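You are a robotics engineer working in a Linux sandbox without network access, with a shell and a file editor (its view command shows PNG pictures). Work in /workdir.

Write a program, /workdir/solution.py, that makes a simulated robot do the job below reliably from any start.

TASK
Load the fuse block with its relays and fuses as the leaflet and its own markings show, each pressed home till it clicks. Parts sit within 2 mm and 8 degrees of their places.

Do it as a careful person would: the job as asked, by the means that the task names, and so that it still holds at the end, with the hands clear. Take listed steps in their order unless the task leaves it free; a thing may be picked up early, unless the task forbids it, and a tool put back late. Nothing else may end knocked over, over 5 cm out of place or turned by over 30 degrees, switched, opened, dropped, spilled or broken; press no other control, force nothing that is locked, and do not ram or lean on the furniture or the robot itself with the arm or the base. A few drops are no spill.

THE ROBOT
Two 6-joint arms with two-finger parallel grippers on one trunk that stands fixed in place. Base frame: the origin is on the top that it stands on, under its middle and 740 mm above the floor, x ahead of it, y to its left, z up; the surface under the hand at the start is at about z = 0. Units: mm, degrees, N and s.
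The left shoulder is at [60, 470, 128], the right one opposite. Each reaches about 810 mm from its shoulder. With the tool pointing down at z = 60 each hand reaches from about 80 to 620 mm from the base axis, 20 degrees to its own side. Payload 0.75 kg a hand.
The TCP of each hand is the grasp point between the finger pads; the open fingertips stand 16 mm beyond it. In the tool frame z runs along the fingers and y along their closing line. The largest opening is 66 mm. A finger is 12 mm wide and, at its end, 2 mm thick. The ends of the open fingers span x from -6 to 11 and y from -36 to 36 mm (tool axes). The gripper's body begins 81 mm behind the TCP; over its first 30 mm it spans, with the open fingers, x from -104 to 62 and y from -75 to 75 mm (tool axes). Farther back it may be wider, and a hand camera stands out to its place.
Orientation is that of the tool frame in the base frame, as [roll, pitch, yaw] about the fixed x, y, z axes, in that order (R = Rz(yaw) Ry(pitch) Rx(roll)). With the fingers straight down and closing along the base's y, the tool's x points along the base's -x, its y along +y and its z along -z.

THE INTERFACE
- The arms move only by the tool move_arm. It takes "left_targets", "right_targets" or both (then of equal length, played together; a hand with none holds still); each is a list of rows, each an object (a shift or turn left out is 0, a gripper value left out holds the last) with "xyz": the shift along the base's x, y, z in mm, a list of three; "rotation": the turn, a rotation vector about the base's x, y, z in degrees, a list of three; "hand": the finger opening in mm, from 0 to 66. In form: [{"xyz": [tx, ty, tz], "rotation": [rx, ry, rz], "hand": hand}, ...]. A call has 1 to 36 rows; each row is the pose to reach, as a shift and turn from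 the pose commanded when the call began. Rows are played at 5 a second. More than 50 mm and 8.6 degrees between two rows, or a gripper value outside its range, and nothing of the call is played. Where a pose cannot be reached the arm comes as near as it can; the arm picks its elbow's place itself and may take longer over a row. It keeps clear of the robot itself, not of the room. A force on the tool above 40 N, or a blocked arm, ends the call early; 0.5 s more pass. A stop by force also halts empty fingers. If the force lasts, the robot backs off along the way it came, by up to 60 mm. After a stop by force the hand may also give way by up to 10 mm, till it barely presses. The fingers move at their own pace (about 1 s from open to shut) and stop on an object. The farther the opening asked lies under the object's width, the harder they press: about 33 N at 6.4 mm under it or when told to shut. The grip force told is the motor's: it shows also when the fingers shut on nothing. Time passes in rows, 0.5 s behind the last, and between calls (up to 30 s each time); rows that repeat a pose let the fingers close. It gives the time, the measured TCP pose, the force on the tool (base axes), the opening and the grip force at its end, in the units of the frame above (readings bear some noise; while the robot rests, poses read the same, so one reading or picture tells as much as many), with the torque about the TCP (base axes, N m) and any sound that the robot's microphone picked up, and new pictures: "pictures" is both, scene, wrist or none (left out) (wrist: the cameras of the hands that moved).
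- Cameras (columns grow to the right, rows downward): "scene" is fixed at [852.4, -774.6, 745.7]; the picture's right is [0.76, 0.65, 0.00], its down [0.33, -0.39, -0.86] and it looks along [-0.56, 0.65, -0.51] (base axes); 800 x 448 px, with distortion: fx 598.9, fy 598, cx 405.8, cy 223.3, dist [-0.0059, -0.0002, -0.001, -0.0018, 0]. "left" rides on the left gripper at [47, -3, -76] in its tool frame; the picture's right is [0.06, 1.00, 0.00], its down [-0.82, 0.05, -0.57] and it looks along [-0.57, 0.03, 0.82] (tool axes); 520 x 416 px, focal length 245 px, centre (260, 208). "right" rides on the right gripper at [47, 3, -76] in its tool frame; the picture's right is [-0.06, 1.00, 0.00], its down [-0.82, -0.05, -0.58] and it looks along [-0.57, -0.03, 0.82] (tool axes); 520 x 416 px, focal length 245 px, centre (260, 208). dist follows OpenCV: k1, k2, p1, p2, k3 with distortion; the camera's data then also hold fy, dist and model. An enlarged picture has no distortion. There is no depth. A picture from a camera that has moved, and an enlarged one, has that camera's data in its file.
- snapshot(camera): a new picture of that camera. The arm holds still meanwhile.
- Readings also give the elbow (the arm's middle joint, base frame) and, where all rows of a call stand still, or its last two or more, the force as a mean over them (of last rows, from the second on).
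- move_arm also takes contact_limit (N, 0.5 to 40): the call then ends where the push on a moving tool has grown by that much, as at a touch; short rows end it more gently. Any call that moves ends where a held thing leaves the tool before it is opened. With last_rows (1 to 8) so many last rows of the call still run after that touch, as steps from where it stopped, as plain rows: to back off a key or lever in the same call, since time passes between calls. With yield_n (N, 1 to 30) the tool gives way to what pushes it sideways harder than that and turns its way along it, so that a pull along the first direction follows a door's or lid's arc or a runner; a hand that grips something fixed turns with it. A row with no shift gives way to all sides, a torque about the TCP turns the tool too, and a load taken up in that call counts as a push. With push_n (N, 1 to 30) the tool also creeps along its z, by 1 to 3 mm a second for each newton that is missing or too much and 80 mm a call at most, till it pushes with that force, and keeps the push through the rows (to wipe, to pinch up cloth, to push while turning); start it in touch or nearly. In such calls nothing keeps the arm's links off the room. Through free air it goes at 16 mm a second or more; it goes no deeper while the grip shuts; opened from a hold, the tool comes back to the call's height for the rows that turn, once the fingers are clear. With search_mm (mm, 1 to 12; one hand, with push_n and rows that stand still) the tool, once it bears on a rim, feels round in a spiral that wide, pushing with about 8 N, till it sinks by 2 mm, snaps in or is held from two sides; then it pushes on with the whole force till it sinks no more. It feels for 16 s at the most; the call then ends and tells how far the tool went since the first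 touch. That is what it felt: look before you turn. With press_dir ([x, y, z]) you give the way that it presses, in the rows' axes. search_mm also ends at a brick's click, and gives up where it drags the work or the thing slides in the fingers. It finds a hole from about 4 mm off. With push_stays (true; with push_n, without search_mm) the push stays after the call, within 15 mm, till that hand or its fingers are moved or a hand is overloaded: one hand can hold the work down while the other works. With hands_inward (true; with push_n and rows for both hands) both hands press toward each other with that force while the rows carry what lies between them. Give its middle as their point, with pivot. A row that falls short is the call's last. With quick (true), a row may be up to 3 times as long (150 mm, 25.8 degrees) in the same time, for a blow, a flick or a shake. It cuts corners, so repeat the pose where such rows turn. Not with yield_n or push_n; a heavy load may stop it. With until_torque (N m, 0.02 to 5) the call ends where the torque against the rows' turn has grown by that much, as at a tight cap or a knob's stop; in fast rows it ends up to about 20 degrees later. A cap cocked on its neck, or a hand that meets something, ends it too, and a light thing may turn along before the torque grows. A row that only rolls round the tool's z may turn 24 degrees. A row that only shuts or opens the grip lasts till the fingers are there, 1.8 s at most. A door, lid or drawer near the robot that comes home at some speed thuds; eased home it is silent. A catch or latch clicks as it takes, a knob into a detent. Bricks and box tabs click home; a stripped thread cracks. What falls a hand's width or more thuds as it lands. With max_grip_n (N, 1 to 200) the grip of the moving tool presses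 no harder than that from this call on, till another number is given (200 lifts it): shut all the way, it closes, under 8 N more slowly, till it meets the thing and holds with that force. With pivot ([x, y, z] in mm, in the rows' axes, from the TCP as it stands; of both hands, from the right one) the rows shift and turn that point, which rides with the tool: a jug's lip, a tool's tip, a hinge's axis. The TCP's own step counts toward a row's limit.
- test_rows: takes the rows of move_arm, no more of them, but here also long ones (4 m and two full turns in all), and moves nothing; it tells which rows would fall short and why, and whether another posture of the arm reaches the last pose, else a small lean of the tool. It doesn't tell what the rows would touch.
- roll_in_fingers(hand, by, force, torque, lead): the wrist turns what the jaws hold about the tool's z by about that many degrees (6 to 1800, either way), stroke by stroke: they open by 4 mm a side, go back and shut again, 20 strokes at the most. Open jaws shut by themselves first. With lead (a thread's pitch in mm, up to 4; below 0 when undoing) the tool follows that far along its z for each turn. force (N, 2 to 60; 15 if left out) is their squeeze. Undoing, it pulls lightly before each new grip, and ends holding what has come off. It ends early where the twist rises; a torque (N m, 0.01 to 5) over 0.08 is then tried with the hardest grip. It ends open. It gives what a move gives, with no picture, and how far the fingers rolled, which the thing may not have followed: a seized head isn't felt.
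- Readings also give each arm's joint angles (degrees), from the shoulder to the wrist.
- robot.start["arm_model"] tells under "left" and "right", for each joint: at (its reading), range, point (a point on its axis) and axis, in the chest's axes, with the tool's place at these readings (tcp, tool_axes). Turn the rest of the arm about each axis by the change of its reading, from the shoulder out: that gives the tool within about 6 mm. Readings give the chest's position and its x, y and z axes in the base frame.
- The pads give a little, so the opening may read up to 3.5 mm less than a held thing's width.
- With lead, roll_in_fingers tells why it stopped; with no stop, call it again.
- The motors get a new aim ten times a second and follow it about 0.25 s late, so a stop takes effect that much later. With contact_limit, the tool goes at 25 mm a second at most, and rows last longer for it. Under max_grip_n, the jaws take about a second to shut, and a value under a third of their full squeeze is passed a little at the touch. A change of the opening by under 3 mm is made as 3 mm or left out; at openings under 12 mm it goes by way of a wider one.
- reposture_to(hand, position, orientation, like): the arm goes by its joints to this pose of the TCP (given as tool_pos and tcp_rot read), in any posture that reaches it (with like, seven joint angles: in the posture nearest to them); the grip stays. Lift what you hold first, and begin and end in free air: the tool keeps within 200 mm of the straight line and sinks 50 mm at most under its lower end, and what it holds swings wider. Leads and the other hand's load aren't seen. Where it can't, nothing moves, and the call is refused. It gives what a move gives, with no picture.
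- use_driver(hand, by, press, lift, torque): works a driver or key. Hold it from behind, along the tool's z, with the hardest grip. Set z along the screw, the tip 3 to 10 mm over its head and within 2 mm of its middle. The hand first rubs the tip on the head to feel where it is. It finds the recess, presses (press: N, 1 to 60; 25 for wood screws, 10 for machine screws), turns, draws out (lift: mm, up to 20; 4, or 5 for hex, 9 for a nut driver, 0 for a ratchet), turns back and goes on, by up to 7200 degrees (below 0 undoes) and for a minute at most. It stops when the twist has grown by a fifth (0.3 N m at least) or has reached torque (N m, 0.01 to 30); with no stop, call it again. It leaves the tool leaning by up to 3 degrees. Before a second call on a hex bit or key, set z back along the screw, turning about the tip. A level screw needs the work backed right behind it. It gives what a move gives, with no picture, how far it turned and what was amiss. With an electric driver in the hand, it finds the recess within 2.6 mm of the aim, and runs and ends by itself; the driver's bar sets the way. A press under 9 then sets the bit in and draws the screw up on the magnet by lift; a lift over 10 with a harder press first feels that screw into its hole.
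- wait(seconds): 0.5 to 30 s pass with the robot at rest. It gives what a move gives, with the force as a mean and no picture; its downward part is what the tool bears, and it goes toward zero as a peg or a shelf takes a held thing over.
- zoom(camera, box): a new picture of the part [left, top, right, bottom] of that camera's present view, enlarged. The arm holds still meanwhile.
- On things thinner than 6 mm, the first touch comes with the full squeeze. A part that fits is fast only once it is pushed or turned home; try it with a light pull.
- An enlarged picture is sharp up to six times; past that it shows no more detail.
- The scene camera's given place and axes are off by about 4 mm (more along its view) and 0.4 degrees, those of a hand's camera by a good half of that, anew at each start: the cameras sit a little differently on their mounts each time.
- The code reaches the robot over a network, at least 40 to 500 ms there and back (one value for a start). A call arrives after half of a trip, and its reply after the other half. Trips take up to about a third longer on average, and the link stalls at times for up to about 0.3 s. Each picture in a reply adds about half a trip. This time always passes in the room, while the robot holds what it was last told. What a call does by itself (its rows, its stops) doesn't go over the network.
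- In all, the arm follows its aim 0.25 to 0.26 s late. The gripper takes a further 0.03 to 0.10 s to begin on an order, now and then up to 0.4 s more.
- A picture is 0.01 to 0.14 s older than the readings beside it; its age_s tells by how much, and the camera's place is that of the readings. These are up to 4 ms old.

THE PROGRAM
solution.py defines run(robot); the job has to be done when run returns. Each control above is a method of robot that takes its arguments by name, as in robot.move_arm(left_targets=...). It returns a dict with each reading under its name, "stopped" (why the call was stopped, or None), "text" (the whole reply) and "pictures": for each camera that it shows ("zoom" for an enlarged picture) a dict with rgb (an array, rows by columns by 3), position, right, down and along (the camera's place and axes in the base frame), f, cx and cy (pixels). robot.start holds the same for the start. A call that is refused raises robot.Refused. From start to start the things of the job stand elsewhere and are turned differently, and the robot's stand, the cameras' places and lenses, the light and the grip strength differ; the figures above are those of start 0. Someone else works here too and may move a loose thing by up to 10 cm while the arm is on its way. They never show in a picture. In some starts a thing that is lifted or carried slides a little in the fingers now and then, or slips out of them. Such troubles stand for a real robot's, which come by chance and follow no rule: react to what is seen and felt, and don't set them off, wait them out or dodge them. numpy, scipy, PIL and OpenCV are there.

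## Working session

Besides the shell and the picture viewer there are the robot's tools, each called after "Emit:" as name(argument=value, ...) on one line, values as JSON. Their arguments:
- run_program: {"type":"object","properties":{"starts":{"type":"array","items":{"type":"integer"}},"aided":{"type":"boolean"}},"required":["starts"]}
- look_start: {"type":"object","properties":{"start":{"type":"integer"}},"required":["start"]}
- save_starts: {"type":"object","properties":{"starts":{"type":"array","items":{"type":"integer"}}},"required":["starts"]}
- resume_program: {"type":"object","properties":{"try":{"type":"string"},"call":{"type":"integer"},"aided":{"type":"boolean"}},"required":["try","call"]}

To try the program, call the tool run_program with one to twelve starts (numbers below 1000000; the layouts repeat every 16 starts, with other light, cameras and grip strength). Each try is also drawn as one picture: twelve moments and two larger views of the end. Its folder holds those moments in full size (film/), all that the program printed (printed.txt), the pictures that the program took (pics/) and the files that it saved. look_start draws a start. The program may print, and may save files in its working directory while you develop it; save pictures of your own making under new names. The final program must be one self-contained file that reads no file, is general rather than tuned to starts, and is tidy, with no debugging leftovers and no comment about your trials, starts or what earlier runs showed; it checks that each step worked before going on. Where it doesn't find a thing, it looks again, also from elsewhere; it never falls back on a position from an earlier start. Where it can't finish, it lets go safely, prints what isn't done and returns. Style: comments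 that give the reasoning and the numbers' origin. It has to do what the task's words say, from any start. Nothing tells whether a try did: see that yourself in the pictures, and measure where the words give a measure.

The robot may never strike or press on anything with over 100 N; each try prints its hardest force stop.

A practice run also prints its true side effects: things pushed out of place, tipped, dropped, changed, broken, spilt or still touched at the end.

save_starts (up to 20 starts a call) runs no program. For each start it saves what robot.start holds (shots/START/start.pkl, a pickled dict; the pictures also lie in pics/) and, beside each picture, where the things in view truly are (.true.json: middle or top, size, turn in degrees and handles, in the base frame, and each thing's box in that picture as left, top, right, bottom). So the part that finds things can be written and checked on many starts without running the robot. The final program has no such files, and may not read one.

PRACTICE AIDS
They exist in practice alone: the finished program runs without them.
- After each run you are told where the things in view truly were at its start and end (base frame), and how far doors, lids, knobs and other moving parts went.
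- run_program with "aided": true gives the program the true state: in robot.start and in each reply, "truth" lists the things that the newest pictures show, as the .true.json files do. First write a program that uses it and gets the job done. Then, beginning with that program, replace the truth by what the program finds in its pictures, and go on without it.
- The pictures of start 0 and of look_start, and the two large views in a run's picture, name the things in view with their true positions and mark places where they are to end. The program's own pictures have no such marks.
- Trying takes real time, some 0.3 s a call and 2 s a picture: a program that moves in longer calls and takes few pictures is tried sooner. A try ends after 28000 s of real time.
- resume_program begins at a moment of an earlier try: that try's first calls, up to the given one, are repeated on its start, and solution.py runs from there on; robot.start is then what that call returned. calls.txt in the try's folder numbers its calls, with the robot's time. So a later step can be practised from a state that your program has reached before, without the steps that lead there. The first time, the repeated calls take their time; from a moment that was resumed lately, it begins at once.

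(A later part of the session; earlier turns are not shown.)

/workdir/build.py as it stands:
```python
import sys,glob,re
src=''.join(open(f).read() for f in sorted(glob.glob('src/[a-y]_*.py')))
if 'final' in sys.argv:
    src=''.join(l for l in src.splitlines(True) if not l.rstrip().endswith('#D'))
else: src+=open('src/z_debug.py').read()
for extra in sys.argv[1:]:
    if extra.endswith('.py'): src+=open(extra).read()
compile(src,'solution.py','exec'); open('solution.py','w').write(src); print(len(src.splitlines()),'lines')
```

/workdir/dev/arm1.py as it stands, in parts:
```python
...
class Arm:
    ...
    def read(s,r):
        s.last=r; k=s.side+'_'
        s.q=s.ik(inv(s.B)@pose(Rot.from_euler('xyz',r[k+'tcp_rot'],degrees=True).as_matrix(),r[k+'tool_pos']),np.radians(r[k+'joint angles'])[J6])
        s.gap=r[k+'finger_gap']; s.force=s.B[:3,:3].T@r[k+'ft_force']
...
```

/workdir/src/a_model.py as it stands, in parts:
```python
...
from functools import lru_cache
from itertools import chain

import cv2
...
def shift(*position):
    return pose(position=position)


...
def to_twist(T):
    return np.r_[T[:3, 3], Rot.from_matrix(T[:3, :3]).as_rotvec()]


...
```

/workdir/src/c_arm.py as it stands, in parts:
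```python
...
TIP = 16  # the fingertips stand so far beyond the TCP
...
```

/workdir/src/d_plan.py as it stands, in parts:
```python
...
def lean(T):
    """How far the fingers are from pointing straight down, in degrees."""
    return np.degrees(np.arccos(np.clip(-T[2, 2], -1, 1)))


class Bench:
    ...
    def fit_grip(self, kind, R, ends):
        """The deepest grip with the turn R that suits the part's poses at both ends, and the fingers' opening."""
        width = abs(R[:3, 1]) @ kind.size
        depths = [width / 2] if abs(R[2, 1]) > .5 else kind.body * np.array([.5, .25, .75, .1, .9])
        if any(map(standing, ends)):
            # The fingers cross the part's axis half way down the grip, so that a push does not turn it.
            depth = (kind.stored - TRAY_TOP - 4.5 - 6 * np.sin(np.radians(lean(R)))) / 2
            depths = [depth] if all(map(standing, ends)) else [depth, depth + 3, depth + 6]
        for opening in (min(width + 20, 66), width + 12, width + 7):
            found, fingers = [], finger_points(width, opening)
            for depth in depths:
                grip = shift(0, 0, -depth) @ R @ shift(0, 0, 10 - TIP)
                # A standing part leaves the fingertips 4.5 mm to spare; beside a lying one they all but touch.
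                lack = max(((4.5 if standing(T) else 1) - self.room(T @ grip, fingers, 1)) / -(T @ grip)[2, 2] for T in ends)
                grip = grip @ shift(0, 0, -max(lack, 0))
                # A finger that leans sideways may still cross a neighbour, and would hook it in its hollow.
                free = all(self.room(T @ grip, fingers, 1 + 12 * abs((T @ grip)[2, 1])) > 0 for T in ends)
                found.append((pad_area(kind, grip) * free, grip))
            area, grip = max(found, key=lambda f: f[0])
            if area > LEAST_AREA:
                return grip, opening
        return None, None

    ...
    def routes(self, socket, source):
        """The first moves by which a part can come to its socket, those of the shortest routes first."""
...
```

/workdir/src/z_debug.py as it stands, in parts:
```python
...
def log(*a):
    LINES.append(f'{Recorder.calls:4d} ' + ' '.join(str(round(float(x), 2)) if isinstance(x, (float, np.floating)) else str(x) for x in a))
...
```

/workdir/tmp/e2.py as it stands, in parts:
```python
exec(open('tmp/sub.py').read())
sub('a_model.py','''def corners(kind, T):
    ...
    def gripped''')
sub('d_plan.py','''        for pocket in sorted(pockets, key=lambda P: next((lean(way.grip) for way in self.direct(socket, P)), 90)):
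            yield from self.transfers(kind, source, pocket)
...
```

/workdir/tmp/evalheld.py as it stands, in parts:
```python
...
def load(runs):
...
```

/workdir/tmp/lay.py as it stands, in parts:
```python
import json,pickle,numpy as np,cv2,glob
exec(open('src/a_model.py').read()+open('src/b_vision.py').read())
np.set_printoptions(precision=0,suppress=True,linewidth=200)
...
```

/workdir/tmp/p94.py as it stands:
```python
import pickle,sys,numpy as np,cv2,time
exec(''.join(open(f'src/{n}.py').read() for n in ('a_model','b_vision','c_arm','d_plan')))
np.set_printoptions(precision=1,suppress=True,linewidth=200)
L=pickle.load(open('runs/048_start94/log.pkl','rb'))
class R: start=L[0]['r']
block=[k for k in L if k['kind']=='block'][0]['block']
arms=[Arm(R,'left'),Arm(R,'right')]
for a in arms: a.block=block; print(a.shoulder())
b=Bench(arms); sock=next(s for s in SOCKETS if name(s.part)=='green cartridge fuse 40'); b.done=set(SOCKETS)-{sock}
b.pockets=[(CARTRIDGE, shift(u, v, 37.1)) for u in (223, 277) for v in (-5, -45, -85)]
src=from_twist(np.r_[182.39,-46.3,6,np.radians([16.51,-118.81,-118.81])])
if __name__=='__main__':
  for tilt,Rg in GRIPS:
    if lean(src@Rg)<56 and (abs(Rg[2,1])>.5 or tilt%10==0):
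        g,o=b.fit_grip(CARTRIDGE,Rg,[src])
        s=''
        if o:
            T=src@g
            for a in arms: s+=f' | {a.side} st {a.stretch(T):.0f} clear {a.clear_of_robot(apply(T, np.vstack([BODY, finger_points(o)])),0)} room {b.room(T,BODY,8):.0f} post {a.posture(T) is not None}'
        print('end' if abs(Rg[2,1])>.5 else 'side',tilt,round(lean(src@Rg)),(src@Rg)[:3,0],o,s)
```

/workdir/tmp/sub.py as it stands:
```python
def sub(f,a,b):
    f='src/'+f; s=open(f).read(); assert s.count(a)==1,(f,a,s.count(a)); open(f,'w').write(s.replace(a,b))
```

```bash
cd /workdir && cat > /tmp/ed.py <<'E'
exec(open('tmp/sub.py').read())
sub('d_plan.py',"""        depths = [width / 2] if abs(R[2, 1]) > .5 else kind.body * np.array([.5, .25, .75, .1, .9])
""","""        # Next to a wall the fingers may have room only off the part's middle.
        depths, asides = kind.body * np.array([.5, .25, .75, .1, .9]), [0]
        if abs(R[2, 1]) > .5:  # by its ends
            depths, asides = [width / 2], [0, -6, 6]
""")
sub('d_plan.py',"""            for depth in depths:
                grip = shift(0, 0, -depth) @ R @ shift(0, 0, 10 - TIP)
""","""            for depth, aside in product(depths, asides):
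                grip = shift(0, 0, -depth) @ R @ shift(aside, 0, 10 - TIP)
""")
sub('a_model.py',"from itertools import chain\n","from itertools import chain, product\n")
E
python /tmp/ed.py && python tmp/p94.py | grep -v None; cat > tmp/p94b.py <<'E'
__name__='x'
exec(open('tmp/p94.py').read())
t=time.time()
for w,_ in zip(b.routes(sock,src),range(4)): print(w.arm.side,w.opening,lean(src@w.grip),(src@w.grip)[:3,3],to_twist(w.goal),time.time()-t)
E
python tmp/p94b.py; python build.py tmp/x_94.py tmp/x_res.py
```

```text
[-524.6 -178.6  128. ]
[409.7 -75.4 128. ]
end 90 0 [-1.  -0.3 -0. ] 47.0  | left st 720 clear True room 11 post False | right st 246 clear True room 11 post True
end 90 10 [-0.9 -0.3  0.2] 39.0  | left st 756 clear True room 57 post False | right st 214 clear True room 57 post True
end 90 20 [-0.9 -0.3  0.3] 47.0  | left st 792 clear True room 44 post False | right st 182 clear False room 44 post True
end 90 20 [0.9 0.3 0.3] 39.0  | left st 647 clear True room -4 post False | right st 310 clear True room -4 post True
end 90 10 [0.9 0.3 0.2] 47.0  | left st 683 clear True room 10 post False | right st 279 clear True room 10 post True
end 90 0 [1.  0.3 0. ] 47.0  | left st 720 clear True room 29 post False | right st 246 clear True room 29 post True
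end 90 10 [ 0.9  0.3 -0.2] 39.0  | left st 756 clear True room 43 post False | right st 214 clear True room 43 post True
end 90 20 [ 0.9  0.3 -0.3] 47.0  | left st 792 clear True room 40 post False | right st 182 clear True room 40 post True
end 90 20 [-0.9 -0.3 -0.3] 39.0  | left st 647 clear True room 4 post False | right st 310 clear True room 4 post True
end 90 10 [-0.9 -0.3 -0.2] 47.0  | left st 684 clear True room -1 post False | right st 279 clear True room -1 post True
[-524.6 -178.6  128. ]
[409.7 -75.4 128. ]
right 47.0 0.0015977825773455605 [180.3 -60.9  17. ] [469.5 170.5   6.    1.5   0.6   0.6] 31.581681966781616
right 47.0 0.0015977825773455605 [180.3 -60.9  17. ] [469.5 170.5   6.    1.5   0.6   0.6] 31.594402551651
right 39.0 9.998417422826773 [182.2 -60.4  17.8] [469.5 170.5   6.    1.5   0.6   0.6] 31.888571739196777
right 47.0 10.001582581959084 [178.2 -61.5  17.8] [469.5 170.5   6.    1.5   0.6   0.6] 31.927429914474487
1785 lines
```

Emit:
resume_program(try="047_start94", call=689)

```text
start 94: the program ran to its end; ended at 1255 s after 164 calls; force stops 0; side effects: none; picture: runs/049_start94/film.png
truly, at the start (base frame, mm): black cube relay middle [225.0, 202.0, 22.0], turned -96.0 degrees; grey cube relay middle [274.0, 197.0, 22.0], turned -96.0 degrees; blue cube relay middle [219.0, 149.0, 22.0], turned -96.0 degrees; brown cube relay middle [269.0, 143.0, 22.0], turned -96.0 degrees; white micro relay middle [169.0, 154.0, 22.0], turned -96.0 degrees; green micro relay middle [125.0, 212.0, 22.0], turned -96.0 degrees; black micro relay middle [175.0, 207.0, 22.0], turned -96.0 degrees; red maxi fuse middle [188.0, -297.0, 20.0], turned -96.0 degrees; orange maxi fuse middle [228.0, -301.0, 20.0], turned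 -96.0 degrees; yellow maxi fuse middle [183.0, -350.0, 20.0], turned -96.0 degrees; blue maxi fuse middle [222.0, -355.0, 20.0], turned -96.0 degrees; pink cartridge fuse middle [109.0, -288.0, 24.0], turned -96.0 degrees; green cartridge fuse middle [148.0, -293.0, 24.0], turned -96.0 degrees; blue cartridge fuse middle [69.0, -284.0, 24.0], turned -96.0 degrees; red cartridge fuse middle [143.0, -346.0, 24.0], turned -96.0 degrees; yellow cartridge fuse middle [63.0, -338.0, 24.0], turned -96.0 degrees
truly, at the end (base frame, mm): black cube relay middle [235.0, 16.0, 55.0], turned -96.0 degrees; grey cube relay middle [228.0, -46.0, 55.0], turned -96.0 degrees; blue cube relay middle [222.0, -107.0, 55.0], turned -96.0 degrees; brown cube relay middle [215.0, -169.0, 56.0], turned -96.0 degrees; white micro relay middle [184.0, 24.0, 55.0], turned -96.0 degrees; green micro relay middle [179.0, -23.0, 55.0], turned -96.0 degrees; black micro relay middle [174.0, -71.0, 55.0], turned -96.0 degrees; red maxi fuse middle [169.0, -121.0, 53.0], turned -96.0 degrees; orange maxi fuse middle [164.0, -168.0, 53.0], turned -96.0 degrees; yellow maxi fuse middle [116.0, -164.0, 53.0], turned -96.0 degrees; blue maxi fuse middle [121.0, -116.0, 53.0], turned -96.0 degrees; pink cartridge fuse middle [125.0, -82.0, 48.0], turned -96.0 degrees; green cartridge fuse middle [135.0, 13.0, 48.0], turned -96.0 degrees; blue cartridge fuse middle [132.0, -11.0, 48.0], turned -97.0 degrees; red cartridge fuse middle [130.0, -34.0, 48.0], turned -96.0 degrees; yellow cartridge fuse middle [127.0, -58.0, 48.0], turned -96.0 degrees
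```

Emit:
save_starts(starts=[97,201,202,203,204,205,206,207,208,209,210,211,212,213,214,215,216,217,218,219])

```text
shots/97: start.pkl, pics/000_scene.true.json, pics/000_right.true.json, pics/000_left.true.json
shots/201: start.pkl, pics/000_scene.true.json, pics/000_right.true.json, pics/000_left.true.json
shots/202: start.pkl, pics/000_scene.true.json, pics/000_right.true.json, pics/000_left.true.json
shots/203: start.pkl, pics/000_scene.true.json, pics/000_right.true.json, pics/000_left.true.json
shots/204: start.pkl, pics/000_scene.true.json, pics/000_right.true.json, pics/000_left.true.json
shots/205: start.pkl, pics/000_scene.true.json, pics/000_right.true.json, pics/000_left.true.json
shots/206: start.pkl, pics/000_scene.true.json, pics/000_right.true.json, pics/000_left.true.json
shots/207: start.pkl, pics/000_scene.true.json, pics/000_right.true.json, pics/000_left.true.json
shots/208: start.pkl, pics/000_scene.true.json, pics/000_right.true.json, pics/000_left.true.json
shots/209: start.pkl, pics/000_scene.true.json, pics/000_right.true.json, pics/000_left.true.json
shots/210: start.pkl, pics/000_scene.true.json, pics/000_right.true.json, pics/000_left.true.json
shots/211: start.pkl, pics/000_scene.true.json, pics/000_right.true.json, pics/000_left.true.json
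shots/212: start.pkl, pics/000_scene.true.json, pics/000_right.true.json, pics/000_left.true.json
shots/213: start.pkl, pics/000_scene.true.json, pics/000_right.true.json, pics/000_left.true.json
shots/214: start.pkl, pics/000_scene.true.json, pics/000_right.true.json, pics/000_left.true.json
shots/215: start.pkl, pics/000_scene.true.json, pics/000_right.true.json, pics/000_left.true.json
shots/216: start.pkl, pics/000_scene.true.json, pics/000_right.true.json, pics/000_left.true.json
shots/217: start.pkl, pics/000_scene.true.json, pics/000_right.true.json, pics/000_left.true.json
shots/218: start.pkl, pics/000_scene.true.json, pics/000_right.true.json, pics/000_left.true.json
shots/219: start.pkl, pics/000_scene.true.json, pics/000_right.true.json, pics/000_left.true.json
```

Emit:
save_starts(starts=[220,221,222,223,224,225,226,227,228,229,230,231,232,233,234,235,236,237,238,239])

```text
shots/220: start.pkl, pics/000_scene.true.json, pics/000_right.true.json, pics/000_left.true.json
shots/221: start.pkl, pics/000_scene.true.json, pics/000_right.true.json, pics/000_left.true.json
shots/222: start.pkl, pics/000_scene.true.json, pics/000_right.true.json, pics/000_left.true.json
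shots/223: start.pkl, pics/000_scene.true.json, pics/000_right.true.json, pics/000_left.true.json
shots/224: start.pkl, pics/000_scene.true.json, pics/000_right.true.json, pics/000_left.true.json
shots/225: start.pkl, pics/000_scene.true.json, pics/000_right.true.json, pics/000_left.true.json
shots/226: start.pkl, pics/000_scene.true.json, pics/000_right.true.json, pics/000_left.true.json
shots/227: start.pkl, pics/000_scene.true.json, pics/000_right.true.json, pics/000_left.true.json
shots/228: start.pkl, pics/000_scene.true.json, pics/000_right.true.json, pics/000_left.true.json
shots/229: start.pkl, pics/000_scene.true.json, pics/000_right.true.json, pics/000_left.true.json
shots/230: start.pkl, pics/000_scene.true.json, pics/000_right.true.json, pics/000_left.true.json
shots/231: start.pkl, pics/000_scene.true.json, pics/000_right.true.json, pics/000_left.true.json
shots/232: start.pkl, pics/000_scene.true.json, pics/000_right.true.json, pics/000_left.true.json
shots/233: start.pkl, pics/000_scene.true.json, pics/000_right.true.json, pics/000_left.true.json
shots/234: start.pkl, pics/000_scene.true.json, pics/000_right.true.json, pics/000_left.true.json
shots/235: start.pkl, pics/000_scene.true.json, pics/000_right.true.json, pics/000_left.true.json
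shots/236: start.pkl, pics/000_scene.true.json, pics/000_right.true.json, pics/000_left.true.json
shots/237: start.pkl, pics/000_scene.true.json, pics/000_right.true.json, pics/000_left.true.json
shots/238: start.pkl, pics/000_scene.true.json, pics/000_right.true.json, pics/000_left.true.json
shots/239: start.pkl, pics/000_scene.true.json, pics/000_right.true.json, pics/000_left.true.json
```

Emit:
save_starts(starts=[240,241,242,243,244,245,246,247,248,249,250,251,252,253,254,255,256,257,258,259])

```text
shots/240: start.pkl, pics/000_scene.true.json, pics/000_right.true.json, pics/000_left.true.json
shots/241: start.pkl, pics/000_scene.true.json, pics/000_right.true.json, pics/000_left.true.json
shots/242: start.pkl, pics/000_scene.true.json, pics/000_right.true.json, pics/000_left.true.json
shots/243: start.pkl, pics/000_scene.true.json, pics/000_right.true.json, pics/000_left.true.json
shots/244: start.pkl, pics/000_scene.true.json, pics/000_right.true.json, pics/000_left.true.json
shots/245: start.pkl, pics/000_scene.true.json, pics/000_right.true.json, pics/000_left.true.json
shots/246: start.pkl, pics/000_scene.true.json, pics/000_right.true.json, pics/000_left.true.json
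shots/247: start.pkl, pics/000_scene.true.json, pics/000_right.true.json, pics/000_left.true.json
shots/248: start.pkl, pics/000_scene.true.json, pics/000_right.true.json, pics/000_left.true.json
shots/249: start.pkl, pics/000_scene.true.json, pics/000_right.true.json, pics/000_left.true.json
shots/250: start.pkl, pics/000_scene.true.json, pics/000_right.true.json, pics/000_left.true.json
shots/251: start.pkl, pics/000_scene.true.json, pics/000_right.true.json, pics/000_left.true.json
shots/252: start.pkl, pics/000_scene.true.json, pics/000_right.true.json, pics/000_left.true.json
shots/253: start.pkl, pics/000_scene.true.json, pics/000_right.true.json, pics/000_left.true.json
shots/254: start.pkl, pics/000_scene.true.json, pics/000_right.true.json, pics/000_left.true.json
shots/255: start.pkl, pics/000_scene.true.json, pics/000_right.true.json, pics/000_left.true.json
shots/256: start.pkl, pics/000_scene.true.json, pics/000_right.true.json, pics/000_left.true.json
shots/257: start.pkl, pics/000_scene.true.json, pics/000_right.true.json, pics/000_left.true.json
shots/258: start.pkl, pics/000_scene.true.json, pics/000_right.true.json, pics/000_left.true.json
shots/259: start.pkl, pics/000_scene.true.json, pics/000_right.true.json, pics/000_left.true.json
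```

Emit:
save_starts(starts=[260,261,262,263,264,265,266,267,268,269,270,271,272,273,274,275,276,277,278,279])

```text
shots/260: start.pkl, pics/000_scene.true.json, pics/000_right.true.json, pics/000_left.true.json
shots/261: start.pkl, pics/000_scene.true.json, pics/000_right.true.json, pics/000_left.true.json
shots/262: start.pkl, pics/000_scene.true.json, pics/000_right.true.json, pics/000_left.true.json
shots/263: start.pkl, pics/000_scene.true.json, pics/000_right.true.json, pics/000_left.true.json
shots/264: start.pkl, pics/000_scene.true.json, pics/000_right.true.json, pics/000_left.true.json
shots/265: start.pkl, pics/000_scene.true.json, pics/000_right.true.json, pics/000_left.true.json
shots/266: start.pkl, pics/000_scene.true.json, pics/000_right.true.json, pics/000_left.true.json
shots/267: start.pkl, pics/000_scene.true.json, pics/000_right.true.json, pics/000_left.true.json
shots/268: start.pkl, pics/000_scene.true.json, pics/000_right.true.json, pics/000_left.true.json
shots/269: start.pkl, pics/000_scene.true.json, pics/000_right.true.json, pics/000_left.true.json
shots/270: start.pkl, pics/000_scene.true.json, pics/000_right.true.json, pics/000_left.true.json
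shots/271: start.pkl, pics/000_scene.true.json, pics/000_right.true.json, pics/000_left.true.json
shots/272: start.pkl, pics/000_scene.true.json, pics/000_right.true.json, pics/000_left.true.json
shots/273: start.pkl, pics/000_scene.true.json, pics/000_right.true.json, pics/000_left.true.json
shots/274: start.pkl, pics/000_scene.true.json, pics/000_right.true.json, pics/000_left.true.json
shots/275: start.pkl, pics/000_scene.true.json, pics/000_right.true.json, pics/000_left.true.json
shots/276: start.pkl, pics/000_scene.true.json, pics/000_right.true.json, pics/000_left.true.json
shots/277: start.pkl, pics/000_scene.true.json, pics/000_right.true.json, pics/000_left.true.json
shots/278: start.pkl, pics/000_scene.true.json, pics/000_right.true.json, pics/000_left.true.json
shots/279: start.pkl, pics/000_scene.true.json, pics/000_right.true.json, pics/000_left.true.json
```

Emit:
save_starts(starts=[280,281,282,283,284,285,286,287,288,289,290,291,292,293,294,295,296,297,298,299])

```text
shots/280: start.pkl, pics/000_scene.true.json, pics/000_right.true.json, pics/000_left.true.json
shots/281: start.pkl, pics/000_scene.true.json, pics/000_right.true.json, pics/000_left.true.json
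shots/282: start.pkl, pics/000_scene.true.json, pics/000_right.true.json, pics/000_left.true.json
shots/283: start.pkl, pics/000_scene.true.json, pics/000_right.true.json, pics/000_left.true.json
shots/284: start.pkl, pics/000_scene.true.json, pics/000_right.true.json, pics/000_left.true.json
shots/285: start.pkl, pics/000_scene.true.json, pics/000_right.true.json, pics/000_left.true.json
shots/286: start.pkl, pics/000_scene.true.json, pics/000_right.true.json, pics/000_left.true.json
shots/287: start.pkl, pics/000_scene.true.json, pics/000_right.true.json, pics/000_left.true.json
shots/288: start.pkl, pics/000_scene.true.json, pics/000_right.true.json, pics/000_left.true.json
shots/289: start.pkl, pics/000_scene.true.json, pics/000_right.true.json, pics/000_left.true.json
shots/290: start.pkl, pics/000_scene.true.json, pics/000_right.true.json, pics/000_left.true.json
shots/291: start.pkl, pics/000_scene.true.json, pics/000_right.true.json, pics/000_left.true.json
shots/292: start.pkl, pics/000_scene.true.json, pics/000_right.true.json, pics/000_left.true.json
shots/293: start.pkl, pics/000_scene.true.json, pics/000_right.true.json, pics/000_left.true.json
shots/294: start.pkl, pics/000_scene.true.json, pics/000_right.true.json, pics/000_left.true.json
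shots/295: start.pkl, pics/000_scene.true.json, pics/000_right.true.json, pics/000_left.true.json
shots/296: start.pkl, pics/000_scene.true.json, pics/000_right.true.json, pics/000_left.true.json
shots/297: start.pkl, pics/000_scene.true.json, pics/000_right.true.json, pics/000_left.true.json
shots/298: start.pkl, pics/000_scene.true.json, pics/000_right.true.json, pics/000_left.true.json
shots/299: start.pkl, pics/000_scene.true.json, pics/000_right.true.json, pics/000_left.true.json
```

```bash
cd /workdir && cat > tmp/cams.py <<'E'
import pickle,glob,numpy as np,cv2
from scipy.special import erf
rows=[]
for f in glob.glob('shots/*/start.pkl'):
    s=int(f.split('/')[1]); P=pickle.load(open(f,'rb'))['pictures']
    for c in ('left','right','scene'):
        rgb=np.asarray(P[c]['rgb']).astype('f4'); g=rgb.mean(2)
        def grad(sig):
            b=cv2.GaussianBlur(g,(0,0),sig); return np.hypot(*np.gradient(b))
        g1,g2=grad(.7),grad(2.5)
        m=(g2>np.percentile(g2,98))&(g1>=cv2.dilate(g1,np.ones((3,3)))*.9)
        r=np.median(g1[m]/g2[m]); sig=np.sqrt(max((2.5**2-r*r*.49)/(r*r-1),0))
        flat=g2<np.percentile(g2,30); noise=np.std((g-cv2.GaussianBlur(g,(0,0),1.5))[flat])
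        wood=(rgb[...,0]>1.35*rgb[...,2])&(g>25); w=np.median(rgb[wood],0)
        rows.append((s,c,sig,noise,w.mean(),np.log(w[0]/w[2]),np.log(w[1]**2/w[0]/w[2]),noise/w.mean()))
for i,nm in ((2,'blur'),(3,'noise'),(4,'bright'),(5,'warm'),(6,'green'),(7,'noise/bright')):
    for grp in (('left','right'),('scene',)):
        r=sorted((x for x in rows if x[1] in grp),key=lambda x:x[i])
        print(nm,grp[0][0],' '.join(f'{x[0]}{x[1][0]}:{x[i]:.2f}' for x in r[:3]),'..',f'{r[len(r)//2][i]:.2f}','..',' '.join(f'{x[0]}{x[1][0]}:{x[i]:.2f}' for x in r[-5:]))
print([(x[1],round(float(x[2]),2)) for x in rows if x[0]==97])
E
python tmp/cams.py; python build.py
```

```text
blur l 245l:0.25 294l:0.27 202r:0.29 .. 0.64 .. 249l:1.02 257r:1.03 259l:1.04 259r:1.06 97l:1.20
blur s 212s:0.37 271s:0.38 257s:0.39 .. 0.52 .. 204s:0.71 3s:0.71 223s:0.72 260s:0.72 244s:0.74
noise l 209r:0.76 257r:0.77 217l:0.81 .. 1.66 .. 234l:3.05 244l:3.11 251l:3.29 204l:3.42 215l:3.44
noise s 206s:0.90 296s:0.90 241s:0.96 .. 1.66 .. 288s:2.52 7s:2.53 236s:2.56 222s:2.63 261s:2.67
bright l 210l:48.67 220l:50.67 254r:51.33 .. 71.67 .. 294r:98.67 297l:100.00 7r:100.67 205r:103.33 253r:125.00
bright s 208s:50.67 296s:53.67 259s:54.00 .. 69.00 .. 209s:87.67 202s:89.00 222s:90.33 0s:101.33 297s:102.67
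warm l 0r:0.47 14l:0.49 242l:0.51 .. 0.70 .. 297l:0.85 5r:0.85 254r:0.86 260l:0.86 226l:0.87
warm s 208s:0.45 279s:0.47 297s:0.50 .. 0.70 .. 11s:0.80 4s:0.80 274s:0.80 272s:0.85 254s:0.85
green l 0r:0.14 252l:0.14 256r:0.14 .. 0.21 .. 271l:0.29 12r:0.29 11r:0.30 5r:0.30 2l:0.32
green s 295s:0.02 279s:0.04 297s:0.04 .. 0.22 .. 201s:0.27 15s:0.27 229s:0.28 292s:0.29 254s:0.29
noise/bright l 209r:0.01 217l:0.01 257r:0.01 .. 0.02 .. 234l:0.05 220l:0.05 244l:0.05 204l:0.06 251l:0.06
noise/bright s 209s:0.01 202s:0.01 241s:0.01 .. 0.02 .. 216s:0.04 268s:0.04 288s:0.04 230s:0.04 246s:0.04
[('left', 1.2), ('right', 0.68), ('scene', 0.61)]
1769 lines
```

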